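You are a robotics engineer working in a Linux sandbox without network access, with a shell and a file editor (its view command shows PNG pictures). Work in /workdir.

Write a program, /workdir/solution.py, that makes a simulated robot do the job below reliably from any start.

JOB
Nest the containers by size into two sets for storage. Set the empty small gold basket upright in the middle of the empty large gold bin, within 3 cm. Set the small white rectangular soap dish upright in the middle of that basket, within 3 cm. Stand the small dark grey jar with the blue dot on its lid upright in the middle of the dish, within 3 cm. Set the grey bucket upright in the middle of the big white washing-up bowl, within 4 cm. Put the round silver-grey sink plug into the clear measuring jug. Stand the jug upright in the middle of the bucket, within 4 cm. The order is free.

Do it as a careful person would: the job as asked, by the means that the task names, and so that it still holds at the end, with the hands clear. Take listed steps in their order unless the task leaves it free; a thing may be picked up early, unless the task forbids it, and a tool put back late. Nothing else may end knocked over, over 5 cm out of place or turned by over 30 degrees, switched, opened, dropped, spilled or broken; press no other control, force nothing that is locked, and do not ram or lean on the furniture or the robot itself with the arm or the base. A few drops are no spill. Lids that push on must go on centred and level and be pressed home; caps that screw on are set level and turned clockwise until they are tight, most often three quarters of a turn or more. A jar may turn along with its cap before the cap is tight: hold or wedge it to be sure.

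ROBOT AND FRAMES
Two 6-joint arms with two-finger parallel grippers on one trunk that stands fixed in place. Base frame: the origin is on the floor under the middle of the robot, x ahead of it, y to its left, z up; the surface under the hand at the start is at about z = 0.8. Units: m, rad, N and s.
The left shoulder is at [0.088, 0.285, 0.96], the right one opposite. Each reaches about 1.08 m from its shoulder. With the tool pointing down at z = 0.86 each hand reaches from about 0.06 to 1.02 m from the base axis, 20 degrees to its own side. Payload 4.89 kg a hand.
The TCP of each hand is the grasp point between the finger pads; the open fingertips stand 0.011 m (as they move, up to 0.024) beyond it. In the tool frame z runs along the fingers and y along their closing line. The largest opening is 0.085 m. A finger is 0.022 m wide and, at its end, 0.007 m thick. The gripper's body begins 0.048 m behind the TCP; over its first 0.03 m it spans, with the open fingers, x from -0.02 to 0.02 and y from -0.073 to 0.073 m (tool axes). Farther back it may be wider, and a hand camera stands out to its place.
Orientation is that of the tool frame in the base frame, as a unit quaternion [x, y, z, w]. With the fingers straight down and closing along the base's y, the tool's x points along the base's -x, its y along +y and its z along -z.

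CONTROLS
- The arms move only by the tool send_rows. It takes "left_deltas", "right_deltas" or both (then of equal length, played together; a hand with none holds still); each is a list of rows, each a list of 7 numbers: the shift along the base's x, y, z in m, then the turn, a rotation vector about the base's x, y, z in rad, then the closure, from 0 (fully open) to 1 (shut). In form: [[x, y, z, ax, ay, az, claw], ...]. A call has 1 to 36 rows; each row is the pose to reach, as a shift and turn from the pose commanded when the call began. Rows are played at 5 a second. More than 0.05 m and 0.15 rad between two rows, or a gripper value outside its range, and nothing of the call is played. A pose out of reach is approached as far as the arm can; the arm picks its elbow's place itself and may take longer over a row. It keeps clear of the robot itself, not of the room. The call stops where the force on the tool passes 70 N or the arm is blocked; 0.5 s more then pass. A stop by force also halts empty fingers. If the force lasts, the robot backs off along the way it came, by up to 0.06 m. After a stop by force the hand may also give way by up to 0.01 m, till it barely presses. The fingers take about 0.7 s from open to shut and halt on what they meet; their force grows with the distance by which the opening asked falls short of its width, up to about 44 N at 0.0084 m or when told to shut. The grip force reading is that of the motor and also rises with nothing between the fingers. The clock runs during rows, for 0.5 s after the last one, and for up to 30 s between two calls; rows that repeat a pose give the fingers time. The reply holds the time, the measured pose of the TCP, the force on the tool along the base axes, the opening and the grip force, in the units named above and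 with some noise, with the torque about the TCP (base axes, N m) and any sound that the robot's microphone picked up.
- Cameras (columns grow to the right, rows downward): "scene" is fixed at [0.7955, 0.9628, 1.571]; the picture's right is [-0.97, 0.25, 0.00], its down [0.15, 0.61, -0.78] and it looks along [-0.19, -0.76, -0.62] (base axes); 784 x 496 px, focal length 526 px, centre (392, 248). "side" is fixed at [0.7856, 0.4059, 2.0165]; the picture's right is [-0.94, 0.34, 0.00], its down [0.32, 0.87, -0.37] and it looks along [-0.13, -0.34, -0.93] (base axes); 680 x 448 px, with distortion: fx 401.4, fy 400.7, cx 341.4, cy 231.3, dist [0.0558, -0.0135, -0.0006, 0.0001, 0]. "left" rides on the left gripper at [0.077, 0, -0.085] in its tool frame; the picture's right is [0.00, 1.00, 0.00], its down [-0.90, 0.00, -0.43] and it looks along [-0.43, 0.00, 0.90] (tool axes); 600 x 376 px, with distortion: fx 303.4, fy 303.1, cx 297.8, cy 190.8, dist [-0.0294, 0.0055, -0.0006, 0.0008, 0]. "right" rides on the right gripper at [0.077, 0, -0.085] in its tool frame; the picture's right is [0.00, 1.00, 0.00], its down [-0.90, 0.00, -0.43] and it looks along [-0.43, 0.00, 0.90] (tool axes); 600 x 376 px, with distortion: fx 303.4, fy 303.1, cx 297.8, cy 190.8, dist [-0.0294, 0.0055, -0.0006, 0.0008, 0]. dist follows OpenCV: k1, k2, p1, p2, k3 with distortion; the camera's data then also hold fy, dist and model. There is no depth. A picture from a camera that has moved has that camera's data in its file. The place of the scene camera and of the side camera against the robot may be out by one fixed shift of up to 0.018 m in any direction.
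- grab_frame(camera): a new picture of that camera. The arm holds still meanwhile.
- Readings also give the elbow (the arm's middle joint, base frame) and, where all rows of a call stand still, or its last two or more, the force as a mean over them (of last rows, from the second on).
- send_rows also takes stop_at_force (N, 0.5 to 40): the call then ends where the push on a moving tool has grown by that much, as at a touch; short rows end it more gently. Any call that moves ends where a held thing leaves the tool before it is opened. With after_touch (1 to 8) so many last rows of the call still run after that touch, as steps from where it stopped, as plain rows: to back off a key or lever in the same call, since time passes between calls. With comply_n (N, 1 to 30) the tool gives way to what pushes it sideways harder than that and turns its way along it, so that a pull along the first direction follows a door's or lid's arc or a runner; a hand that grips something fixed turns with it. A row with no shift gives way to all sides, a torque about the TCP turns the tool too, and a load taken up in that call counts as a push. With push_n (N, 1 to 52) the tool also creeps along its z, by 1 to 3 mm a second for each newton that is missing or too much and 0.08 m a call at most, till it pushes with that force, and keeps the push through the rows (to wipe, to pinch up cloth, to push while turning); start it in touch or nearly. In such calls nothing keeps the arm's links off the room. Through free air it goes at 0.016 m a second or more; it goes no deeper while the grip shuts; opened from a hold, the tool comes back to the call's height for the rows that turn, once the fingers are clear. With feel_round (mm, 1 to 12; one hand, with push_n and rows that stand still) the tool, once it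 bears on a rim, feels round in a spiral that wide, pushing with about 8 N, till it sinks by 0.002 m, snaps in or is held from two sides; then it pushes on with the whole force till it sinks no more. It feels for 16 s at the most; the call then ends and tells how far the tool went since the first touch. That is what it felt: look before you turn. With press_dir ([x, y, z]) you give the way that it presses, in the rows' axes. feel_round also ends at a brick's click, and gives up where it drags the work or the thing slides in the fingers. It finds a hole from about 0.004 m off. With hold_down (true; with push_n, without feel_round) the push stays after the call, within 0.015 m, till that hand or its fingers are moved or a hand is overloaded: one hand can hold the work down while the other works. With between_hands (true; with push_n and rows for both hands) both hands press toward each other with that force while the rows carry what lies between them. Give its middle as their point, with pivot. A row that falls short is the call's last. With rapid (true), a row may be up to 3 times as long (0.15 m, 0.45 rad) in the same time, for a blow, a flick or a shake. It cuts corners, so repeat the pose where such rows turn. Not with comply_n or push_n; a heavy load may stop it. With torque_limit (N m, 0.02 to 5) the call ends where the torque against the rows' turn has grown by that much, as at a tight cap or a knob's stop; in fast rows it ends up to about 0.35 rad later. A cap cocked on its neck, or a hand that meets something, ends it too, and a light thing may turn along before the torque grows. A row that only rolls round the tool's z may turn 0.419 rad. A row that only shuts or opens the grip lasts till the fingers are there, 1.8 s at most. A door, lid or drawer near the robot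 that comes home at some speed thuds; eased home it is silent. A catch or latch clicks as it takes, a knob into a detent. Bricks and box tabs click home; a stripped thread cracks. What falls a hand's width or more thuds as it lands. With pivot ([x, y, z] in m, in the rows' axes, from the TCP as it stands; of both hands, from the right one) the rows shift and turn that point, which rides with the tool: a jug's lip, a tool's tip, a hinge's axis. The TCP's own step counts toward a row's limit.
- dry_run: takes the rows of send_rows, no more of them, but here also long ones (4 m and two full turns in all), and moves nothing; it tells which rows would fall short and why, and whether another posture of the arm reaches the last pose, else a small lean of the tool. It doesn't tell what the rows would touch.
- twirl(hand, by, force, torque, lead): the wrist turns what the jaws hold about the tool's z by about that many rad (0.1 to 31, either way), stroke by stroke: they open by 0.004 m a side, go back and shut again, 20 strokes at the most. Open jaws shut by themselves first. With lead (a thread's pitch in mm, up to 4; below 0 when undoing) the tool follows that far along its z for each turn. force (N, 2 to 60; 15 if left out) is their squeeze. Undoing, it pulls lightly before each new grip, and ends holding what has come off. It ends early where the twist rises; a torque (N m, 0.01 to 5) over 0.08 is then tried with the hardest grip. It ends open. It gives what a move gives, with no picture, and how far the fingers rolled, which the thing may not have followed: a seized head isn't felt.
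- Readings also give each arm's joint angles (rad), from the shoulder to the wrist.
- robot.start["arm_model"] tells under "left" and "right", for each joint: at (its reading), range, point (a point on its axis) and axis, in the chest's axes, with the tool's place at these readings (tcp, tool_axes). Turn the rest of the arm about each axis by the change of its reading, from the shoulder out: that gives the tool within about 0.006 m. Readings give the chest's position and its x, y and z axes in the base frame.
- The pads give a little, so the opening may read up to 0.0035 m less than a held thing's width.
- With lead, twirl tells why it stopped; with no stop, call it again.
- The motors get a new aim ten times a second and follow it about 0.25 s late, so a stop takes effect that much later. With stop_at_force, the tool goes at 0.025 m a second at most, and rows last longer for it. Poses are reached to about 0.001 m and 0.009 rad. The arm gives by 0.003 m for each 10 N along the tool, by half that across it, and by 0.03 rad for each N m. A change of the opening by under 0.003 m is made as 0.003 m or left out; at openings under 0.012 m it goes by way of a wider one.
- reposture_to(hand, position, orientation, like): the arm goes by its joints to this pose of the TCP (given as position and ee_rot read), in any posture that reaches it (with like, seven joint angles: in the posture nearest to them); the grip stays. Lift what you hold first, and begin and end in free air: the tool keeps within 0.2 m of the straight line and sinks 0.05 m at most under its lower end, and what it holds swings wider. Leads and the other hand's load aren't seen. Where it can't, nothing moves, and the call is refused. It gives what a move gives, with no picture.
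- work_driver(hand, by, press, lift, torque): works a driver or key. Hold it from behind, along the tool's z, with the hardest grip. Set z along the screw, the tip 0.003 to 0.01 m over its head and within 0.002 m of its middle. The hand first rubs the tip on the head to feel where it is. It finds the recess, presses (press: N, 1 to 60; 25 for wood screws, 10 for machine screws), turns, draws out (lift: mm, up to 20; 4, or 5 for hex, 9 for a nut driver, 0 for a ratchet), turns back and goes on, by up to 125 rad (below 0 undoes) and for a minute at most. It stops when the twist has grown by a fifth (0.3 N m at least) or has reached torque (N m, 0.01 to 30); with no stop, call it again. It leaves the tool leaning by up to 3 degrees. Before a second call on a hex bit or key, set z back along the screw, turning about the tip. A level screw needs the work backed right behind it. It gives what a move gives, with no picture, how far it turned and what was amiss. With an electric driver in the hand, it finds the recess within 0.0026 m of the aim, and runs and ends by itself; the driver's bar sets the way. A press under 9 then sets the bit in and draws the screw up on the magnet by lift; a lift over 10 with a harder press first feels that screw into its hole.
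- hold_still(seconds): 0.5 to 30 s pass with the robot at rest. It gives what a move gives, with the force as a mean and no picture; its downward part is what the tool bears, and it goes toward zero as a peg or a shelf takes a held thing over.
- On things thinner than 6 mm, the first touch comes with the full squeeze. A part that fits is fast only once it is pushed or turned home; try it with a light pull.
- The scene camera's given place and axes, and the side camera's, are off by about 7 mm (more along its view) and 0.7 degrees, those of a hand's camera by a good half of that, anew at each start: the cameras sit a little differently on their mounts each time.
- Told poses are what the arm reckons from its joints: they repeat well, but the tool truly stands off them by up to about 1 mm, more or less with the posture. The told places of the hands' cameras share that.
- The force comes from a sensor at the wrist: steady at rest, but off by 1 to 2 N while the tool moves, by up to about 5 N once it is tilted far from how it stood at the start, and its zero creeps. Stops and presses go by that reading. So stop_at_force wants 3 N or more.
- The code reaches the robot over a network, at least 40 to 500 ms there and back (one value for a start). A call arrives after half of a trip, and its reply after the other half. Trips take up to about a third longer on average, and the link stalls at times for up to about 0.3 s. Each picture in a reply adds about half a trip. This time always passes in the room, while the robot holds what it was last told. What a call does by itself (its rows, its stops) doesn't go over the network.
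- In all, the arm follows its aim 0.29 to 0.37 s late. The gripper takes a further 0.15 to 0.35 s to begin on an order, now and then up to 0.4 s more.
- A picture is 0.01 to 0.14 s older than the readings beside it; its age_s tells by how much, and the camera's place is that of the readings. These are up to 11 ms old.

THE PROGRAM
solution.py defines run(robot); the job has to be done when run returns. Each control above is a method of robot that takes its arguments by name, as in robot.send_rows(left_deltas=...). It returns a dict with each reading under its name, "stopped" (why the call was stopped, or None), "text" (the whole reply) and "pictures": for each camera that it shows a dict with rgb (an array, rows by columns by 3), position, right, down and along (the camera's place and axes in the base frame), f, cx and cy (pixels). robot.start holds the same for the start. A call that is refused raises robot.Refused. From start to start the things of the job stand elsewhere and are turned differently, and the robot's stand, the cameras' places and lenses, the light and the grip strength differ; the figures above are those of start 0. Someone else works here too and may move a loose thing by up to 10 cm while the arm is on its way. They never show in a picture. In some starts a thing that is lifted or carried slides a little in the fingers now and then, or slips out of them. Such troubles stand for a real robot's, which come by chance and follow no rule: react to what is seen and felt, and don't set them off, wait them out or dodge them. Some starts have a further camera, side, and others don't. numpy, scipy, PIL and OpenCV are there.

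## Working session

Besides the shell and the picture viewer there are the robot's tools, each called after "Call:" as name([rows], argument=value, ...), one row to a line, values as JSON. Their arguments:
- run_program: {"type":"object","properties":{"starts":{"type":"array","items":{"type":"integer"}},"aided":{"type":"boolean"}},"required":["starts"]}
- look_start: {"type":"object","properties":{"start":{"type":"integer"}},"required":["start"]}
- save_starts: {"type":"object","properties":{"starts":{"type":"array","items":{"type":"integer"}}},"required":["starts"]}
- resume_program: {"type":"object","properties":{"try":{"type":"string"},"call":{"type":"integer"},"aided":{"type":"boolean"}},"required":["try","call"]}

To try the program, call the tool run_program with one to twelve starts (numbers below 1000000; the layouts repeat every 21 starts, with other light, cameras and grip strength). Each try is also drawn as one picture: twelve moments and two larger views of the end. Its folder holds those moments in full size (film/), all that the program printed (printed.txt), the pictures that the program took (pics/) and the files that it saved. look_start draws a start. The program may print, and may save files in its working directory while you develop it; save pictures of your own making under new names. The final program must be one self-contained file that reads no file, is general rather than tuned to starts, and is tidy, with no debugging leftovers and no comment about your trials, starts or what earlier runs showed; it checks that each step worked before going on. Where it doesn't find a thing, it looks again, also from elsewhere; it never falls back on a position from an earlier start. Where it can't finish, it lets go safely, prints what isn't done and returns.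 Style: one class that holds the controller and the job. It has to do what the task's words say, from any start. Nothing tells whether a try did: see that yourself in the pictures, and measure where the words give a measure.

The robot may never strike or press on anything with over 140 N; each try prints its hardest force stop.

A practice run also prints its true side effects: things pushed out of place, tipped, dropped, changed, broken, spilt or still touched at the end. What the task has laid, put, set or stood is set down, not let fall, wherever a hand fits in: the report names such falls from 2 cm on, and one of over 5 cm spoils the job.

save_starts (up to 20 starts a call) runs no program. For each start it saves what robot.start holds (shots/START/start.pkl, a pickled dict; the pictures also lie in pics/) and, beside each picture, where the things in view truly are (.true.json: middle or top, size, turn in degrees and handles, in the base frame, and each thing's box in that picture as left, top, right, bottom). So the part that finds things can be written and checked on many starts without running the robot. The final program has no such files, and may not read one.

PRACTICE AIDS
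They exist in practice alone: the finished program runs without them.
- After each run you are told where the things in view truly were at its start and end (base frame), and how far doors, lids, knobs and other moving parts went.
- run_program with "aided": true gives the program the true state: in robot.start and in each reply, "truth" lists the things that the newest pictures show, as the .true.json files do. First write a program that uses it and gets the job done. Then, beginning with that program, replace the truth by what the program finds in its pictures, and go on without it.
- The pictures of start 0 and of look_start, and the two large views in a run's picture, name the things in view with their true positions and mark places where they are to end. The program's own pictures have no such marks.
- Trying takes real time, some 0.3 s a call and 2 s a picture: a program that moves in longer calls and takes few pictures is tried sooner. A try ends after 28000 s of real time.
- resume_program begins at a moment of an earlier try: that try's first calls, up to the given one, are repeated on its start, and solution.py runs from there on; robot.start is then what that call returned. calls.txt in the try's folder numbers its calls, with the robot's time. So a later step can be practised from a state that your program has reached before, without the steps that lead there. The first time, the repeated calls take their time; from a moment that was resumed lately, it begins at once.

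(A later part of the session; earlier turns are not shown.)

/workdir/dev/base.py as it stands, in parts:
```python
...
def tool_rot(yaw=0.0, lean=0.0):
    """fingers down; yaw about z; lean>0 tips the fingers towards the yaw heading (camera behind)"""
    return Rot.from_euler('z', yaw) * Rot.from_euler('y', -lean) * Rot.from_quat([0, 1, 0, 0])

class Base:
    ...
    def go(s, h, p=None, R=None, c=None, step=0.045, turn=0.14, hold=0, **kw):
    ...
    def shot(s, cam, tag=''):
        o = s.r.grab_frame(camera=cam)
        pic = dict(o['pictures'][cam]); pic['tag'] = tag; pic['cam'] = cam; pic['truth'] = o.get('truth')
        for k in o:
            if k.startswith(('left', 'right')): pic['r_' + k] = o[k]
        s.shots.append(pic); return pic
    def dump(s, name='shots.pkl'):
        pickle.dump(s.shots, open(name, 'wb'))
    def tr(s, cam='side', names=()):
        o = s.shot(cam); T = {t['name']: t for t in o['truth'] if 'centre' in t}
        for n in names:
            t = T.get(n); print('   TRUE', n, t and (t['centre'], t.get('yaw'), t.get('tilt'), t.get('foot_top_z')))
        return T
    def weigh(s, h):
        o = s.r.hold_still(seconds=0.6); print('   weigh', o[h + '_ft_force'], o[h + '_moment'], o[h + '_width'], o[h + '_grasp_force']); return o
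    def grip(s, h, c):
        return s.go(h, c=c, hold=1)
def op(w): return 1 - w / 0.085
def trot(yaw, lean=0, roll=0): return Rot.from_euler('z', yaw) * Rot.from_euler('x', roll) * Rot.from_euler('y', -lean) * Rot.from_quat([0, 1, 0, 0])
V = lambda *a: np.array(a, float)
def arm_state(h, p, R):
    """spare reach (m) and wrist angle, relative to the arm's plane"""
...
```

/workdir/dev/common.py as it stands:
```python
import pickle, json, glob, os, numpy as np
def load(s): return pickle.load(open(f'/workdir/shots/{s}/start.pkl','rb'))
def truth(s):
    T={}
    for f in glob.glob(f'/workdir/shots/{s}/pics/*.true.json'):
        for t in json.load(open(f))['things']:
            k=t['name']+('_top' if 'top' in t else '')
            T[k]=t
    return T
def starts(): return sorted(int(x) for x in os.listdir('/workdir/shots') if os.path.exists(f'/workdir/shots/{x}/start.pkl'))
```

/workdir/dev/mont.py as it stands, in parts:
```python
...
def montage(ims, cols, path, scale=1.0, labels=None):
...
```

Call:
resume_program(try="006_start0", call=83, aided=true)

```text
start 0: the program ran to its end; ended at 190 s after 49 calls; force stops 0; side effects: jug is still touched; picture: runs/007_start0/film.png
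truly, at the start (base frame, m): tape basket middle [0.467, 0.532, 0.859], turned -90.0 degrees; party goods bin top [1.05, 0.23, 0.803], turned -91.0 degrees; soap dish middle [0.381, 0.178, 0.81], turned -90.0 degrees; tape basket top [0.467, 0.532, 0.803], turned -90.0 degrees; cleaning putty jar middle [0.55, 0.28, 0.835], turned -90.0 degrees; soap dish top [0.381, 0.178, 0.805], turned -90.0 degrees; bucket middle [0.97, -0.08, 0.932], turned -90.0 degrees; basin top [0.565, -0.184, 0.804], turned 179.0 degrees; plug middle [0.786, -0.487, 0.813], turned 134.0 degrees; measuring jug middle [0.685, 0.15, 0.872], turned 0.0 degrees; bucket top [0.97, -0.08, 0.804], turned -90.0 degrees; cleaning putty jar lid middle [0.55, 0.28, 0.869], turned -90.0 degrees; washing up bowl middle [0.565, -0.184, 0.875], turned 179.0 degrees; bucket handle middle [0.837, -0.08, 1.038], turned to 93.0 degrees (shut 93.0, open -93.0); cleaning rag middle [0.684, 0.321, 0.805], its own corners [[0.62, 0.388, 0.801], [0.619, 0.385, 0.803], [0.616, 0.383, 0.805], [0.625, 0.389, 0.808]], 27% lying open; cleaning rag middle [0.67, 0.576, 0.836], its own corners [[0.7, 0.649, 0.806], [0.696, 0.646, 0.805], [0.692, 0.646, 0.804], [0.682, 0.649, 0.804]], 11% lying open
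truly, at the end (base frame, m): tape basket middle [1.044, 0.218, 0.862], turned 98.0 degrees; party goods bin top [1.05, 0.229, 0.803], turned -91.0 degrees; soap dish middle [1.048, 0.219, 0.816], turned 98.0 degrees; tape basket top [1.044, 0.218, 0.806], turned 98.0 degrees; cleaning putty jar middle [1.048, 0.218, 0.846], turned 98.0 degrees; soap dish top [1.048, 0.219, 0.811], turned 98.0 degrees; bucket middle [0.568, -0.182, 0.936], turned -91.0 degrees; basin top [0.565, -0.184, 0.804], turned 179.0 degrees; plug middle [0.671, 0.15, 0.882], turned -55.0 degrees; measuring jug middle [0.686, 0.149, 0.937], turned 0.0 degrees; bucket top [0.568, -0.182, 0.808], turned -91.0 degrees; staple remover handle middle [0.831, 0.192, 0.812], turned to -0.0 degrees (shut 0.0, open 16.0); round dusting brush middle [0.808, 0.26, 0.825], turned -90.0 degrees; staple remover middle [0.871, 0.205, 0.812], turned -92.0 degrees; cleaning rag middle [0.684, 0.321, 0.805], its own corners [[0.62, 0.388, 0.801], [0.619, 0.385, 0.803], [0.616, 0.383, 0.805], [0.625, 0.389, 0.808]], 27% lying open; washing up bowl middle [0.565, -0.184, 0.875], turned 179.0 degrees
truly, parts that move: bucket handle turns from 93 (shut) to -93 (open) degrees: 93 at the start, 84.5 to 93 on the way, 93 at the end; staple remover handle turns from 0 (shut) to 16 (open) degrees: -0 at the start, -0 to -0 on the way, -0 at the end
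, 0.945])
right t 171.3 to [0.67 0.15 0.87] at [0.67, 0.1505, 0.891] F [0.0, -0.1, 0.7] M [-0.01, 0.01, 0.0] w 0.0205 44.0 stop stopped in row 9 (right hand): the force on the tool changed by as much as was asked; the commanded pose now lies on the row's line, as far along as the tool got []
   weigh [-0.1, -0.1, 0.2] [0.01, 0.0, 0.01] 0.0205 43.8
   TRUE plug ([0.67, 0.152, 0.864], -47.0, 0, [0.85, 0.878])
   TRUE measuring jug ([0.686, 0.15, 0.873], 0.0, 1, [0.799, 0.946])
right t 173.7 to [0.67  0.15  0.894] at [0.67, 0.1493, 0.8938] F [-0.1, 0.0, -0.1] M [0.01, 0.0, -0.02] w 0.0205 43.9 stop None []
right t 175.2 to [0.67  0.15  0.894] at [0.6698, 0.1494, 0.8939] F [-0.1, 0.3, 0.1] M [-0.01, 0.04, -0.02] w 0.0281 0.0 stop None []
   weigh [0.0, 0.2, 0.0] [0.0, 0.04, 0.0] 0.0281 0.0
   TRUE plug ([0.67, 0.151, 0.818], -55.0, 0, [0.804, 0.832])
   TRUE measuring jug ([0.686, 0.15, 0.873], 0.0, 0, [0.8, 0.946])
right t 178.3 to [0.67 0.15 1.  ] at [0.6703, 0.1494, 1.0002] F [0.0, 0.0, -0.5] M [0.01, 0.01, -0.01] w 0.0281 0.1 stop None []
   TRUE plug ([0.67, 0.151, 0.817], -55.0, 0, [0.804, 0.831])
   TRUE measuring jug ([0.685, 0.15, 0.872], 0.0, 0, [0.8, 0.945])
(np.float64(0.026491117597304492), np.float64(0.36102699336318433), np.float64(0.5124471854499209))
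right t 180.3 to [0.715 0.112 0.99 ] at [0.7149, 0.1119, 0.99] F [0.1, 0.0, 0.3] M [0.02, 0.03, 0.0] w 0.0351 0.1 stop None []
   weigh [-0.2, 0.2, 0.4] [-0.02, -0.03, 0.01] 0.0351 0.2
   TRUE plug ([0.67, 0.151, 0.817], -55.0, 0, [0.804, 0.831])
   TRUE measuring jug ([0.685, 0.15, 0.872], 0.0, 0, [0.8, 0.945])
right t 183.7 to [0.715 0.112 0.936] at [0.7155, 0.112, 0.9357] F [0.2, 0.0, 0.1] M [0.0, 0.04, 0.02] w 0.0351 0.1 stop None []
right t 185.4 to [0.715 0.112 0.936] at [0.7153, 0.112, 0.9359] F [-0.3, 0.7, 0.4] M [-0.02, 0.04, 0.03] w 0.0049 41.2 stop None []
   weigh [0.1, 0.6, 0.2] [-0.01, 0.09, 0.03] 0.0049 40.8
   TRUE plug ([0.67, 0.151, 0.818], -55.0, 0, [0.804, 0.831])
   TRUE measuring jug ([0.686, 0.15, 0.873], 0.0, 0, [0.8, 0.946])
right t 188.8 to [0.715 0.112 1.   ] at [0.7153, 0.1115, 0.9995] F [0.4, 0.3, -2.6] M [-0.1, -0.02, 0.01] w 0.0049 41.4 stop None []
   weigh [0.2, 0.2, -2.5] [-0.09, -0.05, 0.01] 0.0049 41.1
   TRUE plug ([0.671, 0.15, 0.882], -55.0, 0, [0.868, 0.895])
   TRUE measuring jug ([0.686, 0.149, 0.937], 0.0, 0, [0.864, 1.009])
   TRUE plug ([0.671, 0.15, 0.882], -55.0, 0, [0.868, 0.895])
   TRUE measuring jug ([0.686, 0.149, 0.937], 0.0, 0, [0.864, 1.009])
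```

```bash
cd /workdir; cut -c1-150 runs/007_start0/printed.txt | head -42; cd dev; python3 -c "
from common import *; from mont import *
S=pickle.load(open('../runs/007_start0/shots.pkl','rb'))
S=[S[i] for i in (0,2,3,4,5,6,7,8,10,11,12,13)]
montage([s['rgb'] for s in S],3,'../view/a.png',scale=0.8,labels=list(range(len(S))))
"
```

```text
right t 125.7 to [ 0.867 -0.209  1.224] at [0.8669, -0.2093, 1.2253] F [0.1, -0.1, -3.9] M [-0.48, 0.06, -0.05] w 0.0192 42.9 stop None []
right t 128.8 to [ 0.54  -0.317  1.225] at [0.5398, -0.3174, 1.2257] F [0.6, 0.1, -4.1] M [-0.47, 0.1, -0.06] w 0.02 43.8 stop None []
   weigh [0.6, 0.2, -4.0] [-0.48, 0.1, -0.07] 0.02 43.7
   TRUE bucket ([0.565, -0.199, 1.087], -90.0, 9, [0.935, 1.24])
right t 132.4 to [ 0.54  -0.317  1.08 ] at [0.5406, -0.3171, 1.0807] F [0.3, 0.8, -3.3] M [-0.26, 0.07, 0.0] w 0.0197 43.9 stop None []
right t 134.6 to [ 0.54  -0.317  1.05 ] at [0.5397, -0.3172, 1.0591] F [0.4, -0.3, -2.4] M [0.05, 0.06, -0.02] w 0.0192 43.2 stop stopped in row 8 (ri
   weigh [0.1, -0.2, -1.7] [0.13, 0.25, 0.04] 0.0192 43.4
   TRUE bucket ([0.567, -0.182, 0.938], -90.0, 1, [0.803, 1.073])
right t 137.8 to [ 0.54  -0.317  1.059] at [0.5396, -0.317, 1.0596] F [0.4, 0.0, 0.2] M [0.03, 0.06, -0.03] w 0.0448 0.1 stop None []
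right t 139.5 to [ 0.54  -0.317  1.139] at [0.5398, -0.317, 1.1393] F [0.1, -0.1, -0.3] M [0.06, -0.01, -0.05] w 0.0448 0.1 stop None []
   TRUE bucket ([0.568, -0.182, 0.936], -91.0, 0, [0.804, 1.069])
right t 142.5 to [ 0.7  -0.45  1.15] at [0.6997, -0.4502, 1.15] F [-0.4, 0.3, -0.1] M [-0.05, -0.04, 0.01] w 0.0448 0.0 stop None []
right t 144.4 to [ 0.786 -0.487  0.9  ] at [0.7863, -0.4865, 0.9009] F [0.2, 0.2, 0.3] M [-0.02, 0.04, 0.01] w 0.04 0.0 stop None []
   weigh [0.1, -0.1, -0.1] [0.02, 0.02, 0.01] 0.04 0.1
   TRUE plug ([0.786, -0.487, 0.813], 134.0, 0, [0.8, 0.827])
   TRUE measuring jug ([0.685, 0.15, 0.872], 0.0, 0, [0.8, 0.945])
right t 148.0 to [ 0.786 -0.487  0.84 ] at [0.7861, -0.4866, 0.8405] F [0.4, 0.0, 0.4] M [0.01, 0.07, 0.02] w 0.04 0.0 stop None []
right t 149.7 to [ 0.786 -0.487  0.84 ] at [0.7861, -0.4866, 0.8405] F [0.2, 0.1, 0.2] M [0.0, 0.03, 0.02] w 0.0205 43.9 stop None []
   weigh [0.3, -0.2, 0.5] [0.03, 0.05, 0.02] 0.0205 43.7
   TRUE plug ([0.786, -0.487, 0.813], 134.0, 0, [0.8, 0.827])
   TRUE measuring jug ([0.685, 0.15, 0.872], 0.0, 0, [0.8, 0.945])
right t 153.7 to [ 0.786 -0.487  1.12 ] at [0.7862, -0.4866, 1.1205] F [0.4, -0.2, -0.8] M [0.03, 0.05, -0.01] w 0.0205 44.1 stop None []
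   weigh [0.2, 0.0, -0.9] [0.01, 0.02, 0.0] 0.0205 44.2
   TRUE plug ([0.786, -0.487, 1.094], 134.0, 0, [1.08, 1.107])
   TRUE measuring jug ([0.685, 0.15, 0.872], 0.0, 0, [0.8, 0.945])
right t 158.3 to [ 0.76 -0.1   1.12] at [0.7608, -0.1011, 1.1199] F [0.4, 0.2, -0.4] M [-0.02, 0.08, 0.0] w 0.0205 43.3 stop None []
right t 164.4 to [0.67 0.15 1.  ] at [0.6707, 0.1498, 1.0002] F [0.4, -0.4, -0.6] M [0.05, 0.05, 0.0] w 0.0205 43.7 stop None []
   weigh [0.5, -0.5, -0.4] [0.06, 0.06, 0.01] 0.0205 43.8
   TRUE plug ([0.67, 0.152, 0.973], -47.0, 0, [0.96, 0.987])
   TRUE measuring jug ([0.685, 0.15, 0.872], 0.0, 0, [0.8, 0.945])
right t 167.6 to [0.67 0.15 0.91] at [0.671, 0.1498, 0.9108] F [0.2, 0.3, -0.1] M [-0.03, 0.03, 0.01] w 0.0205 43.5 stop None []
   weigh [0.1, 0.2, -0.2] [-0.03, 0.03, 0.0] 0.0205 43.9
   TRUE plug ([0.671, 0.152, 0.884], -47.0, 0, [0.87, 0.897])
   TRUE measuring jug ([0.685, 0.15, 0.872], 0.0, 0, [0.8, 0.945])
right t 171.3 to [0.67 0.15 0.87] at [0.67, 0.1505, 0.891] F [0.0, -0.1, 0.7] M [-0.01, 0.01, 0.0] w 0.0205 44.0 stop stopped in row 9 (right hand): t
   weigh [-0.1, -0.1, 0.2] [0.01, 0.0, 0.01] 0.0205 43.8
   TRUE plug ([0.67, 0.152, 0.864], -47.0, 0, [0.85, 0.878])
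   TRUE measuring jug ([0.686, 0.15, 0.873], 0.0, 1, [0.799, 0.946])
right t 173.7 to [0.67  0.15  0.894] at [0.67, 0.1493, 0.8938] F [-0.1, 0.0, -0.1] M [0.01, 0.0, -0.02] w 0.0205 43.9 stop None []
right t 175.2 to [0.67  0.15  0.894] at [0.6698, 0.1494, 0.8939] F [-0.1, 0.3, 0.1] M [-0.01, 0.04, -0.02] w 0.0281 0.0 stop None []
   weigh [0.0, 0.2, 0.0] [0.0, 0.04, 0.0] 0.0281 0.0
   TRUE plug ([0.67, 0.151, 0.818], -55.0, 0, [0.804, 0.832])
```

View /workdir/view/a.png

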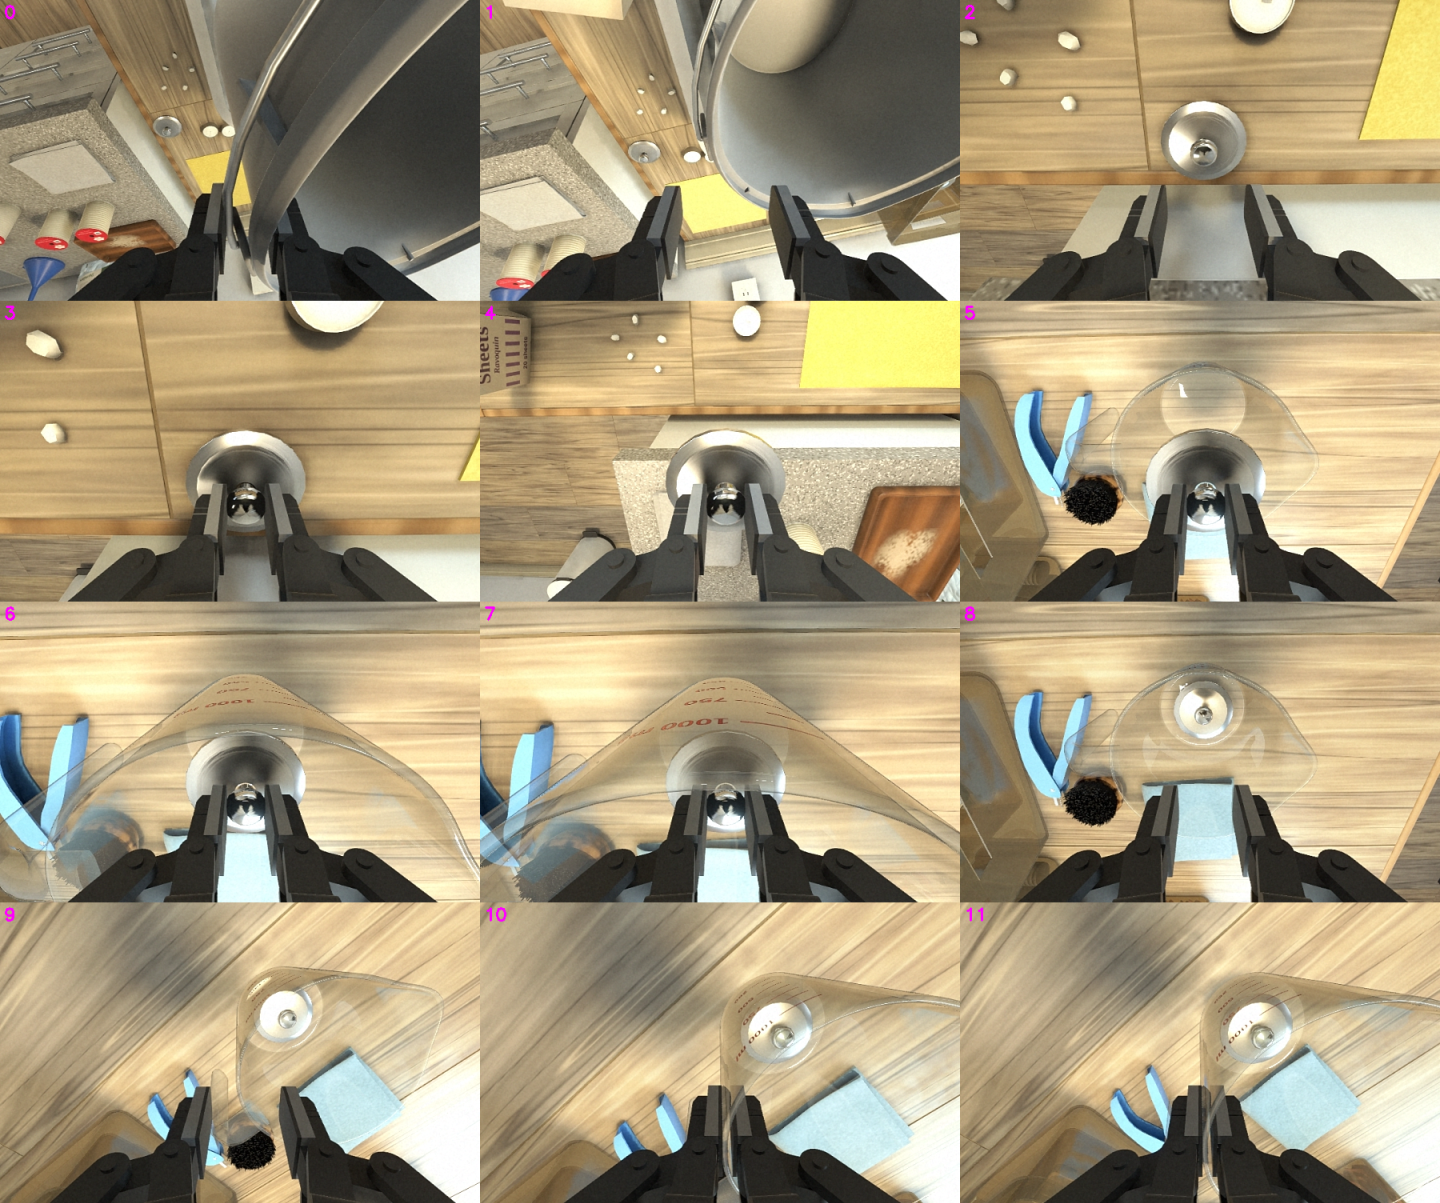

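```bash
cd /workdir; cat dev/base.py > solution.py; cat >> solution.py <<'E'

def run(robot):
    b = Base(robot); h = 'right'; names = ['bucket']
    b.go('left', [0.45, 0.5, 1.25], tool_rot(0, 0))
    c = V(0.97, -0.08)
    for azd, lean, roll, rad, z in ((-70, 0.6, 0.12, 0.133, 1.05), (-70, 0.6, 0.0, 0.133, 1.058), (-90, 0.5, 0.12, 0.138, 1.05), (-125, 0.3, 0.12, 0.138, 1.05), (-125, 0.3, 0.12, 0.138, 1.04)):
        az = np.radians(azd); print('=====', azd, lean, roll, rad, z)
        R = trot(az + np.pi / 2, lean, roll); u = R.apply([0, 0, 1])
        g = V(*(c + rad * V(np.cos(az), np.sin(az))), z)
        print(arm_state(h, g, R))
        b.go(h, g - 0.07 * u + [0, 0, 0.02], R, op(0.06))
        b.go(h, g, step=0.01, hold=1); b.weigh(h)
        b.grip(h, 1); b.weigh(h); b.tr('side', names)
        b.go(h, g + [-0.01, 0, 0.06], step=0.01); b.weigh(h); b.tr('side', names)
        b.go(h, g + [-0.05, 0, 0.11], step=0.03); b.go(h, g + [-0.01, 0, 0.06], step=0.03)
        robot.hold_still(seconds=10); b.weigh(h); b.tr('side', names); b.shot('right')
        b.go(h, g + [0, 0, 0.025], step=0.01)
        b.go(h, g + [0, 0, -0.003], step=0.004, stop_at_force=8); b.weigh(h)
        b.grip(h, op(0.05)); b.go(h, g - 0.07 * u + [0, 0, 0.02], step=0.02)
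        T = b.tr('side', names); c = V(*T['bucket']['centre'][:2])
    b.dump()
E
```

```text
(no output)
```

Call:
run_program(starts=[0], aided=true)

```text
start 0: the program ran to its end; ended at 185 s after 106 calls; force stops 0; side effects: none; picture: runs/008_start0/film.png
truly, at the start (base frame, m): tape basket middle [0.467, 0.532, 0.859], turned -90.0 degrees; party goods bin top [1.05, 0.23, 0.803], turned -91.0 degrees; soap dish middle [0.381, 0.178, 0.81], turned -90.0 degrees; tape basket top [0.467, 0.532, 0.803], turned -90.0 degrees; cleaning putty jar middle [0.55, 0.28, 0.835], turned -90.0 degrees; soap dish top [0.381, 0.178, 0.805], turned -90.0 degrees; bucket middle [0.97, -0.08, 0.932], turned -90.0 degrees; basin top [0.565, -0.184, 0.804], turned 179.0 degrees; plug middle [0.786, -0.487, 0.813], turned 134.0 degrees; measuring jug middle [0.685, 0.15, 0.872], turned 0.0 degrees; bucket top [0.97, -0.08, 0.804], turned -90.0 degrees; cleaning putty jar lid middle [0.55, 0.28, 0.869], turned -90.0 degrees; washing up bowl middle [0.565, -0.184, 0.875], turned 179.0 degrees; bucket handle middle [0.837, -0.08, 1.038], turned to 93.0 degrees (shut 93.0, open -93.0); cleaning rag middle [0.684, 0.321, 0.805], its own corners [[0.62, 0.388, 0.801], [0.619, 0.385, 0.803], [0.616, 0.383, 0.805], [0.625, 0.389, 0.808]], 27% lying open; cleaning rag middle [0.67, 0.576, 0.836], its own corners [[0.7, 0.649, 0.806], [0.696, 0.646, 0.805], [0.692, 0.646, 0.804], [0.682, 0.649, 0.804]], 11% lying open
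truly, at the end (base frame, m): tape basket middle [0.467, 0.532, 0.859], turned -90.0 degrees; party goods bin top [1.05, 0.23, 0.803], turned -91.0 degrees; soap dish middle [0.381, 0.178, 0.81], turned -90.0 degrees; tape basket top [0.467, 0.532, 0.803], turned -90.0 degrees; cleaning putty jar middle [0.55, 0.28, 0.835], turned -90.0 degrees; soap dish top [0.381, 0.178, 0.805], turned -90.0 degrees; bucket middle [1.026, -0.098, 0.932], turned -116.0 degrees; basin top [0.565, -0.184, 0.804], turned 179.0 degrees; plug middle [0.786, -0.487, 0.813], turned 134.0 degrees; measuring jug middle [0.685, 0.15, 0.872], turned 0.0 degrees; bucket top [1.026, -0.098, 0.804], turned -116.0 degrees; bucket handle middle [0.907, -0.04, 1.038], turned to 93.0 degrees (shut 93.0, open -93.0); tealight middle [0.82, -0.3, 0.808], turned -90.0 degrees; tealight middle [0.832, -0.345, 0.808], turned -50.0 degrees; cleaning rag middle [1.05, -0.36, 0.801], its own corners [[0.91, -0.485, 0.801], [1.19, -0.486, 0.801], [1.19, -0.235, 0.801], [0.91, -0.235, 0.801]], 100% lying open; tealight middle [0.82, -0.39, 0.808], turned -10.0 degrees
truly, parts that move: bucket handle turns from 93 (shut) to -93 (open) degrees: 93 at the start, 55.8 to 93 on the way, 93 at the end
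3, -0.1932, 1.0576] F [0.1, 0.0, 0.3] M [0.03, 0.02, -0.06] w 0.0505 0.0 stop None []
right t 146.8 to [ 0.909 -0.187  1.136] at [0.9095, -0.187, 1.1356] F [0.0, -0.5, -0.5] M [0.1, -0.03, -0.03] w 0.0505 0.1 stop None []
   TRUE bucket ([1.027, -0.097, 0.932], -116.0, 0, [0.8, 1.065])
===== -125 0.3 0.12 0.138 1.04
(np.float64(0.026119785974956566), np.float64(-0.7343945377952237), np.float64(0.12263752880271672))
right t 148.9 to [ 0.926 -0.205  1.126] at [0.9262, -0.2059, 1.1265] F [0.1, -0.3, 0.0] M [0.05, 0.03, -0.02] w 0.0605 0.1 stop None []
right t 152.4 to [ 0.948 -0.21   1.04 ] at [0.9481, -0.2103, 1.0401] F [0.0, -0.5, 0.0] M [0.07, 0.0, -0.01] w 0.0605 0.1 stop None []
   weigh [-0.2, -0.3, 0.1] [0.05, -0.01, -0.02] 0.0605 0.2
right t 155.7 to [ 0.948 -0.21   1.04 ] at [0.9486, -0.2103, 1.0402] F [1.1, -0.5, 0.0] M [0.39, -0.16, -0.2] w 0.0189 43.7 stop None []
   weigh [1.2, -0.5, -0.2] [0.38, -0.16, -0.21] 0.0189 44.2
   TRUE bucket ([1.027, -0.097, 0.933], -116.0, 0, [0.8, 1.065])
right t 160.0 to [ 0.938 -0.21   1.1  ] at [0.9382, -0.2102, 1.0992] F [0.4, -0.4, -3.9] M [-0.42, 0.3, -0.02] w 0.0189 43.6 stop None []
   weigh [0.4, -0.5, -3.9] [-0.4, 0.31, -0.03] 0.0189 43.2
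   TRUE bucket ([1.012, -0.101, 0.986], -115.0, 3, [0.847, 1.125])
right t 162.5 to [ 0.898 -0.21   1.15 ] at [0.8983, -0.2102, 1.15] F [0.6, -0.1, -4.2] M [-0.46, 0.32, -0.04] w 0.0189 44.1 stop None []
right t 163.8 to [ 0.938 -0.21   1.1  ] at [0.9383, -0.2097, 1.0998] F [0.2, -0.1, -3.7] M [-0.43, 0.27, -0.01] w 0.0189 43.2 stop None []
   weigh [0.0, -0.2, -3.8] [-0.43, 0.26, -0.03] 0.0192 44.0
   TRUE bucket ([1.011, -0.102, 0.984], -115.0, 4, [0.843, 1.125])
right t 177.4 to [ 0.948 -0.21   1.065] at [0.9482, -0.21, 1.0655] F [0.1, -0.2, -3.0] M [-0.28, 0.22, 0.0] w 0.02 43.1 stop None []
right t 179.8 to [ 0.948 -0.21   1.037] at [0.9482, -0.2092, 1.0415] F [0.5, 0.7, -0.5] M [0.35, 0.25, -0.07] w 0.0189 43.5 stop stopped in row 7 (right hand): the force on the tool changed by as much as was asked; the commanded pose now lies on the row's line, as far along as the tool got []
   weigh [0.2, 1.3, -0.2] [0.59, 0.26, 0.02] 0.0189 43.5
right t 183.3 to [ 0.948 -0.209  1.042] at [0.9486, -0.2106, 1.0411] F [0.5, -0.4, 0.0] M [0.07, 0.08, -0.02] w 0.0497 0.0 stop None []
right t 185.0 to [ 0.926 -0.205  1.126] at [0.9262, -0.2051, 1.1261] F [0.3, -0.1, -0.3] M [0.02, 0.03, -0.04] w 0.0497 0.1 stop None []
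   TRUE bucket ([1.026, -0.098, 0.932], -116.0, 0, [0.8, 1.065])
```

```bash
cd /workdir; grep -v "^right t\|^(np" runs/008_start0/printed.txt | cut -c1-150; cd dev; python3 -c "
from common import *; from mont import *
S=pickle.load(open('../runs/008_start0/shots.pkl','rb'))
S=[s for s in S if s['cam']=='right']
montage([s['rgb'] for s in S],3,'../view/a.png',scale=0.8,labels=list(range(len(S))))
"
```

```text
left t 1.5 to [0.45 0.5  1.25] at [0.4497, 0.5002, 1.2496] F [0.1, -0.3, 0.1] M [0.05, 0.01, 0.0] w 0.0853 0.0 stop None []
===== -70 0.6 0.12 0.133 1.05
   weigh [-0.3, 0.0, 0.2] [0.07, -0.05, -0.09] 0.0605 0.0
   weigh [-1.1, 0.4, 0.3] [0.4, -0.02, 0.08] 0.0111 43.3
   TRUE bucket ([0.974, -0.077, 0.933], -92.0, 0, [0.8, 1.065])
   weigh [0.3, 0.1, -3.9] [-0.39, -0.21, -0.08] 0.01 43.3
   TRUE bucket ([0.97, -0.097, 0.973], -90.0, 9, [0.811, 1.135])
   weigh [-0.4, 0.1, -3.7] [-0.38, -0.27, -0.1] 0.01 44.0
   TRUE bucket ([0.971, -0.098, 0.973], -90.0, 10, [0.81, 1.135])
   weigh [0.6, -1.4, 3.9] [0.46, 0.52, 0.01] 0.0111 43.1
   TRUE bucket ([0.973, -0.078, 0.932], -92.0, 0, [0.8, 1.065])
===== -70 0.6 0.0 0.133 1.058
   weigh [0.0, -0.1, 0.4] [0.06, 0.01, -0.07] 0.0599 0.0
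   weigh [-0.7, 0.0, 0.8] [0.68, 0.07, 0.03] 0.0105 43.4
   TRUE bucket ([0.989, -0.072, 0.933], -99.0, 0, [0.8, 1.065])
   weigh [-0.2, -0.2, -3.4] [-0.3, -0.15, -0.09] 0.0092 43.8
   TRUE bucket ([0.992, -0.112, 0.958], -98.0, 18, [0.772, 1.143])
   weigh [0.1, -0.8, 0.3] [-0.16, 0.02, -0.08] 0.0092 43.6
   TRUE bucket ([0.991, -0.114, 0.958], -98.0, 18, [0.772, 1.145])
   weigh [0.6, -2.1, 5.1] [0.82, 0.46, -0.01] 0.01 43.6
   TRUE bucket ([0.989, -0.072, 0.932], -100.0, 0, [0.8, 1.065])
===== -90 0.5 0.12 0.138 1.05
   weigh [-0.2, -0.1, 0.2] [0.06, -0.02, -0.07] 0.0599 0.1
   weigh [-1.2, 1.1, 0.6] [-0.04, -0.1, -0.01] 0.0135 44.3
   TRUE bucket ([0.994, -0.073, 0.933], -102.0, 0, [0.8, 1.065])
   weigh [0.1, 0.0, -4.0] [-0.41, -0.04, -0.06] 0.0127 43.8
   TRUE bucket ([0.988, -0.104, 0.965], -107.0, 12, [0.803, 1.127])
   weigh [-0.4, 0.2, -4.1] [-0.41, -0.09, -0.09] 0.0127 43.5
   TRUE bucket ([0.988, -0.104, 0.965], -107.0, 12, [0.802, 1.128])
   weigh [1.6, -1.2, 6.4] [0.4, 0.21, -0.07] 0.0124 42.9
   TRUE bucket ([1.01, -0.079, 0.932], -110.0, 0, [0.8, 1.065])
===== -125 0.3 0.12 0.138 1.05
   weigh [0.1, -0.2, 0.4] [0.07, 0.03, -0.03] 0.0599 0.0
   weigh [1.0, -1.2, 1.3] [-0.21, 0.2, -0.1] 0.0192 43.7
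   TRUE bucket ([1.024, -0.087, 0.934], -117.0, 1, [0.799, 1.068])
   weigh [0.1, -0.2, -4.1] [-0.37, 0.3, -0.02] 0.0205 43.4
   TRUE bucket ([1.005, -0.099, 0.979], -117.0, 6, [0.83, 1.127])
   weigh [0.1, -0.1, -4.2] [-0.32, 0.29, -0.03] 0.0119 43.6
   TRUE bucket ([1.003, -0.113, 0.97], -116.0, 11, [0.808, 1.132])
   weigh [0.5, 0.2, -2.2] [0.02, 0.1, -0.13] 0.0135 41.9
   TRUE bucket ([1.027, -0.097, 0.932], -116.0, 0, [0.8, 1.065])
===== -125 0.3 0.12 0.138 1.04
   weigh [-0.2, -0.3, 0.1] [0.05, -0.01, -0.02] 0.0605 0.2
   weigh [1.2, -0.5, -0.2] [0.38, -0.16, -0.21] 0.0189 44.2
   TRUE bucket ([1.027, -0.097, 0.933], -116.0, 0, [0.8, 1.065])
   weigh [0.4, -0.5, -3.9] [-0.4, 0.31, -0.03] 0.0189 43.2
   TRUE bucket ([1.012, -0.101, 0.986], -115.0, 3, [0.847, 1.125])
   weigh [0.0, -0.2, -3.8] [-0.43, 0.26, -0.03] 0.0192 44.0
   TRUE bucket ([1.011, -0.102, 0.984], -115.0, 4, [0.843, 1.125])
   weigh [0.2, 1.3, -0.2] [0.59, 0.26, 0.02] 0.0189 43.5
   TRUE bucket ([1.026, -0.098, 0.932], -116.0, 0, [0.8, 1.065])
```

View /workdir/view/a.png

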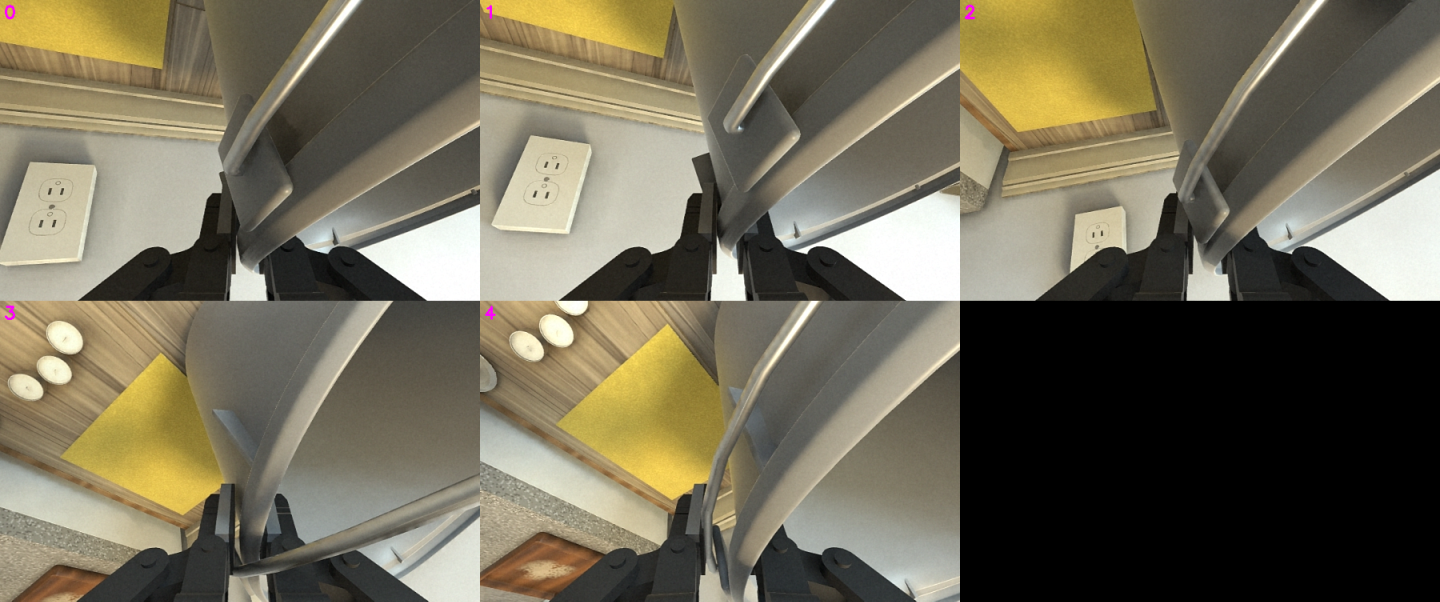

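```bash
cd /workdir; cat dev/base.py > solution.py; cat >> solution.py <<'E'

def run(robot):
    b = Base(robot); h = 'right'; names = ['bucket']
    b.go('left', [0.45, 0.5, 1.25], tool_rot(0, 0))
    T = b.tr('side', names); c = V(*T['bucket']['centre'][:2]); y0 = T['bucket']['yaw']
    if y0 < -80 and y0 > -100: tests = ((17, 0.6, 0.15, 0.130, 1.04), (17, 0.6, 0.15, 0.129, 1.032), (17, 0.6, 0.28, 0.131, 1.045), (17, 0.6, 0.13, 0.128, 1.025))
    else: tests = ((163, 0.0, 0.15, 0.130, 1.045), (163, 0.0, 0.15, 0.129, 1.035), (163, 0.0, 0.15, 0.128, 1.027), (135, 0.3, 0.15, 0.128, 1.03))
    for azd, lean, roll, rad, z in tests:
        az = np.radians(azd + y0); print('=====', azd, lean, roll, rad, z)
        R = trot(az + np.pi / 2, lean, roll)
        if azd > 90: R = trot(az - np.pi / 2, lean, -roll)
        u = R.apply([0, 0, 1])
        g = V(*(c + rad * V(np.cos(az), np.sin(az))), z)
        print('reach', arm_state(h, g, R))
        b.go(h, g - 0.08 * u + [0, 0, 0.02], R, op(0.06))
        b.go(h, g - 0.02 * u, step=0.02)
        b.go(h, g, step=0.005, stop_at_force=6); print(b.last['stopped']); b.weigh(h)
        b.grip(h, 1); b.weigh(h); b.tr('side', names)
        b.go(h, g + [-0.01, 0, 0.06], step=0.01); b.weigh(h); b.tr('side', names)
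        b.go(h, g + [-0.05, 0, 0.11], step=0.03); b.go(h, g + [-0.01, 0, 0.06], step=0.03)
        robot.hold_still(seconds=10); b.weigh(h); b.tr('side', names); b.shot('right')
        b.go(h, g + [0, 0, 0.025], step=0.01)
        b.go(h, g + [0, 0, -0.003], step=0.004, stop_at_force=8); b.weigh(h)
        b.grip(h, op(0.05)); b.go(h, g - 0.08 * u + [0, 0, 0.02], step=0.02)
        T = b.tr('side', names); c = V(*T['bucket']['centre'][:2]); y0 = T['bucket']['yaw']
    b.dump()
E
```

```text
(no output)
```

Call:
run_program(starts=[0,2], aided=true)

```text
start 0: the program ran to its end; ended at 146 s after 90 calls; force stops 0; side effects: none; picture: runs/009_start0/film.png
truly, at the start (base frame, m): tape basket middle [0.467, 0.532, 0.859], turned -90.0 degrees; party goods bin top [1.05, 0.23, 0.803], turned -91.0 degrees; soap dish middle [0.381, 0.178, 0.81], turned -90.0 degrees; tape basket top [0.467, 0.532, 0.803], turned -90.0 degrees; cleaning putty jar middle [0.55, 0.28, 0.835], turned -90.0 degrees; soap dish top [0.381, 0.178, 0.805], turned -90.0 degrees; bucket middle [0.97, -0.08, 0.932], turned -90.0 degrees; basin top [0.565, -0.184, 0.804], turned 179.0 degrees; plug middle [0.786, -0.487, 0.813], turned 134.0 degrees; measuring jug middle [0.685, 0.15, 0.872], turned 0.0 degrees; bucket top [0.97, -0.08, 0.804], turned -90.0 degrees; cleaning putty jar lid middle [0.55, 0.28, 0.869], turned -90.0 degrees; washing up bowl middle [0.565, -0.184, 0.875], turned 179.0 degrees; bucket handle middle [0.837, -0.08, 1.038], turned to 93.0 degrees (shut 93.0, open -93.0); cleaning rag middle [0.684, 0.321, 0.805], its own corners [[0.62, 0.388, 0.801], [0.619, 0.385, 0.803], [0.616, 0.383, 0.805], [0.625, 0.389, 0.808]], 27% lying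 open; cleaning rag middle [0.67, 0.576, 0.836], its own corners [[0.7, 0.649, 0.806], [0.696, 0.646, 0.805], [0.692, 0.646, 0.804], [0.682, 0.649, 0.804]], 11% lying open
truly, at the end (base frame, m): tape basket middle [0.467, 0.532, 0.859], turned -90.0 degrees; party goods bin top [1.05, 0.23, 0.803], turned -91.0 degrees; soap dish middle [0.381, 0.178, 0.81], turned -90.0 degrees; tape basket top [0.467, 0.532, 0.803], turned -90.0 degrees; cleaning putty jar middle [0.55, 0.28, 0.835], turned -90.0 degrees; soap dish top [0.381, 0.178, 0.805], turned -90.0 degrees; bucket middle [0.988, -0.055, 0.932], turned -100.0 degrees; basin top [0.565, -0.184, 0.804], turned 179.0 degrees; plug middle [0.786, -0.487, 0.813], turned 134.0 degrees; measuring jug middle [0.685, 0.15, 0.872], turned 0.0 degrees; bucket top [0.988, -0.055, 0.804], turned -100.0 degrees; bucket handle middle [0.858, -0.031, 1.038], turned to 93.0 degrees (shut 93.0, open -93.0); tealight middle [0.82, -0.3, 0.808], turned -90.0 degrees; tealight middle [0.832, -0.345, 0.808], turned -50.0 degrees; cleaning rag middle [1.05, -0.36, 0.801], its own corners [[0.91, -0.485, 0.801], [1.19, -0.486, 0.801], [1.19, -0.235, 0.801], [0.91, -0.235, 0.801]], 100% lying open; tealight middle [0.82, -0.39, 0.808], turned -10.0 degrees
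truly, parts that move: bucket handle turns from 93 (shut) to -93 (open) degrees: 93 at the start, 93 to 93 on the way, 93 at the end
2, -0.2101, 1.1112] F [-0.4, -0.3, 0.2] M [0.08, -0.05, -0.07] w 0.0605 0.2 stop None []
right t 113.4 to [ 0.989 -0.197  1.041] at [0.9895, -0.1982, 1.0421] F [-0.3, -0.2, 0.4] M [0.08, 0.0, -0.05] w 0.0605 0.1 stop None []
right t 115.1 to [ 1.    -0.193  1.025] at [0.9967, -0.1948, 1.0314] F [0.6, 0.2, 1.4] M [0.08, 0.06, -0.07] w 0.0605 0.1 stop stopped in row 4 (right hand): the force on the tool changed by as much as was asked; the commanded pose now lies on the row's line, as far along as the tool got []
stopped in row 4 (right hand): the force on the tool changed by as much as was asked; the commanded pose now lies on the row's line, as far along as the tool got
   weigh [-0.8, -0.9, 2.2] [0.1, 0.03, -0.07] 0.0605 0.1
right t 118.5 to [ 0.997 -0.195  1.031] at [0.9963, -0.1952, 1.0313] F [-0.5, -1.5, 0.5] M [-0.63, 0.14, 0.0] w 0.0151 43.3 stop None []
   weigh [-0.4, -1.7, 0.7] [-0.64, 0.13, 0.0] 0.0151 43.5
   TRUE bucket ([0.973, -0.062, 0.934], -93.0, 1, [0.799, 1.068])
right t 121.7 to [ 0.99  -0.193  1.085] at [0.9899, -0.1937, 1.0852] F [0.3, -0.2, -4.4] M [-0.48, -0.16, -0.05] w 0.0143 43.9 stop None []
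   weigh [0.2, -0.5, -4.0] [-0.46, -0.13, -0.04] 0.0143 43.8
   TRUE bucket ([0.971, -0.055, 0.994], -95.0, 4, [0.852, 1.136])
right t 124.3 to [ 0.95  -0.193  1.135] at [0.9502, -0.1939, 1.134] F [0.1, -0.1, -4.0] M [-0.51, -0.14, -0.08] w 0.0143 43.8 stop None []
right t 125.6 to [ 0.99  -0.193  1.085] at [0.9905, -0.1934, 1.085] F [-0.2, 0.0, -3.3] M [-0.51, -0.13, -0.08] w 0.0143 43.5 stop None []
   weigh [0.0, 0.0, -3.7] [-0.52, -0.14, -0.08] 0.0143 43.4
   TRUE bucket ([0.971, -0.055, 0.994], -95.0, 4, [0.852, 1.136])
right t 139.0 to [ 1.    -0.193  1.05 ] at [1.0002, -0.1941, 1.0498] F [0.2, 0.1, -3.7] M [-0.53, -0.11, -0.07] w 0.0143 43.5 stop None []
right t 141.3 to [ 1.    -0.193  1.022] at [1.0003, -0.1942, 1.0296] F [0.2, -0.1, -1.5] M [-0.4, -0.06, -0.05] w 0.0143 43.8 stop stopped in row 7 (right hand): the force on the tool changed by as much as was asked; the commanded pose now lies on the row's line, as far along as the tool got []
   weigh [0.5, -0.7, -2.3] [-0.53, -0.14, -0.04] 0.0143 44.1
right t 144.1 to [ 1.    -0.194  1.03 ] at [0.9995, -0.1932, 1.0308] F [0.2, 1.0, 3.4] M [0.06, 0.16, -0.11] w 0.0508 0.6 stop None []
right t 145.8 to [ 0.957 -0.209  1.11 ] at [0.957, -0.2085, 1.1106] F [0.0, -0.6, 0.0] M [0.14, -0.02, -0.03] w 0.0505 0.1 stop None []
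   TRUE bucket ([0.988, -0.055, 0.932], -100.0, 0, [0.8, 1.065])

start 2: the program ran to its end; ended at 154 s after 90 calls; force stops 0; side effects: none; picture: runs/009_start2/film.png
truly, at the start (base frame, m): tape basket middle [0.484, 0.436, 0.859], turned -90.0 degrees; party goods bin top [1.05, 0.179, 0.803], turned -91.0 degrees; soap dish middle [0.392, 0.209, 0.81], turned -90.0 degrees; tape basket top [0.484, 0.436, 0.803], turned -90.0 degrees; cleaning putty jar middle [0.55, 0.23, 0.835], turned -90.0 degrees; soap dish top [0.392, 0.209, 0.805], turned -90.0 degrees; bucket middle [0.941, -0.125, 0.932], turned -3.0 degrees; basin top [0.558, -0.165, 0.804], turned 172.0 degrees; plug middle [0.747, -0.491, 0.813], turned 4.0 degrees; measuring jug middle [0.685, 0.1, 0.872], turned 0.0 degrees; bucket top [0.941, -0.125, 0.804], turned -3.0 degrees; washing up bowl middle [0.558, -0.165, 0.875], turned 172.0 degrees; cleaning putty jar lid middle [0.55, 0.23, 0.869], turned -90.0 degrees; cleaning rag middle [0.684, 0.271, 0.805], its own corners [[0.62, 0.338, 0.801], [0.619, 0.334, 0.803], [0.616, 0.333, 0.805], [0.625, 0.339, 0.808]], 27% lying open; empty sheet box middle [0.47, -0.47, 0.865], turned -110.0 degrees; bucket handle middle [0.934, -0.258, 1.038], turned to 93.0 degrees (shut 93.0, open -93.0)
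truly, at the end (base frame, m): tape basket middle [0.484, 0.436, 0.859], turned -90.0 degrees; party goods bin top [1.05, 0.179, 0.803], turned -91.0 degrees; soap dish middle [0.392, 0.209, 0.81], turned -90.0 degrees; tape basket top [0.484, 0.436, 0.803], turned -90.0 degrees; cleaning putty jar middle [0.55, 0.23, 0.835], turned -90.0 degrees; soap dish top [0.392, 0.209, 0.805], turned -90.0 degrees; bucket middle [0.955, -0.145, 0.932], turned -8.0 degrees; basin top [0.557, -0.165, 0.804], turned 172.0 degrees; plug middle [0.747, -0.491, 0.813], turned 4.0 degrees; measuring jug middle [0.685, 0.1, 0.872], turned 0.0 degrees; bucket top [0.955, -0.145, 0.804], turned -8.0 degrees; bucket handle middle [0.937, -0.276, 1.038], turned to 93.0 degrees (shut 93.0, open -93.0); staple remover handle middle [0.831, 0.141, 0.812], turned to -0.0 degrees (shut 0.0, open 16.0); staple remover middle [0.871, 0.154, 0.812], turned -92.0 degrees; round dusting brush middle [0.808, 0.21, 0.825], turned -90.0 degrees; party goods bin middle [1.05, 0.179, 0.88], turned -91.0 degrees
truly, parts that move: bucket handle turns from 93 (shut) to -93 (open) degrees: 93 at the start, 93 to 93 on the way, 93 at the end; staple remover handle turns from 0 (shut) to 16 (open) degrees: -0 at the start, -0 to -0 on the way, -0 at the end
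.081  1.036] at [0.8249, -0.0814, 1.0359] F [0.6, -0.1, 0.5] M [0.01, 0.12, -0.02] w 0.0497 0.0 stop None []
right t 116.5 to [ 0.814 -0.076  1.126] at [0.8139, -0.0767, 1.1248] F [0.4, -0.4, -0.2] M [0.03, 0.07, -0.03] w 0.0497 0.1 stop None []
   TRUE bucket ([0.943, -0.143, 0.932], -12.0, 0, [0.8, 1.065])
===== 135 0.3 0.15 0.128 1.03
reach (np.float64(0.049420209342386556), np.float64(0.29239858862623824), np.float64(0.3165994962386977))
right t 118.4 to [ 0.847 -0.039  1.126] at [0.847, -0.0386, 1.1251] F [0.0, -1.0, 0.4] M [0.09, 0.0, 0.02] w 0.0596 0.0 stop None []
right t 119.9 to [ 0.867 -0.036  1.049] at [0.8664, -0.0369, 1.0482] F [-0.6, -0.7, 0.9] M [0.04, -0.05, 0.0] w 0.0596 0.0 stop None []
right t 121.4 to [ 0.873 -0.036  1.03 ] at [0.8729, -0.0364, 1.0292] F [-0.3, -0.5, 0.2] M [0.03, -0.04, 0.0] w 0.0596 0.1 stop None []
None
   weigh [-0.1, -0.4, 0.2] [0.02, -0.02, -0.01] 0.0596 0.0
right t 124.6 to [ 0.873 -0.036  1.03 ] at [0.8729, -0.0364, 1.029] F [-0.7, -0.5, 0.3] M [0.47, 0.28, -0.04] w 0.0147 29.3 stop None []
   weigh [-0.6, -0.5, 0.3] [0.48, 0.34, -0.03] 0.0147 29.1
   TRUE bucket ([0.951, -0.145, 0.933], -9.0, 0, [0.799, 1.067])
right t 128.1 to [ 0.863 -0.036  1.09 ] at [0.8629, -0.0358, 1.089] F [0.6, -0.8, -3.7] M [0.6, 0.4, 0.01] w 0.0147 28.4 stop None []
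   weigh [0.4, -0.5, -4.2] [0.58, 0.36, -0.01] 0.0147 28.8
   TRUE bucket ([0.943, -0.147, 0.996], -9.0, 2, [0.858, 1.135])
right t 130.8 to [ 0.823 -0.036  1.14 ] at [0.8228, -0.0359, 1.1387] F [0.0, -0.8, -4.6] M [0.61, 0.29, 0.02] w 0.0147 29.0 stop None []
right t 132.1 to [ 0.863 -0.036  1.09 ] at [0.8626, -0.0358, 1.0894] F [-0.5, -0.8, -4.1] M [0.61, 0.24, 0.02] w 0.0147 28.5 stop None []
   weigh [-0.4, -0.7, -3.9] [0.59, 0.25, 0.0] 0.0147 29.0
   TRUE bucket ([0.943, -0.146, 0.997], -9.0, 2, [0.858, 1.136])
right t 145.8 to [ 0.873 -0.036  1.055] at [0.8723, -0.0363, 1.0542] F [-0.5, -0.2, -3.7] M [0.52, 0.27, -0.01] w 0.0147 28.9 stop None []
right t 148.1 to [ 0.873 -0.036  1.027] at [0.8727, -0.0361, 1.0279] F [-0.2, -0.5, -0.7] M [0.58, 0.3, 0.01] w 0.0145 28.8 stop None []
   weigh [-0.4, 0.1, 3.3] [0.47, 0.17, -0.01] 0.0145 28.9
right t 151.8 to [ 0.873 -0.036  1.027] at [0.8719, -0.0351, 1.0281] F [-0.5, -0.7, 0.2] M [0.06, -0.06, 0.01] w 0.0499 0.0 stop None []
right t 153.8 to [ 0.847 -0.039  1.126] at [0.847, -0.0392, 1.1244] F [0.0, -0.5, 0.1] M [0.04, 0.0, -0.01] w 0.0499 0.0 stop None []
   TRUE bucket ([0.955, -0.145, 0.932], -8.0, 0, [0.8, 1.065])
```

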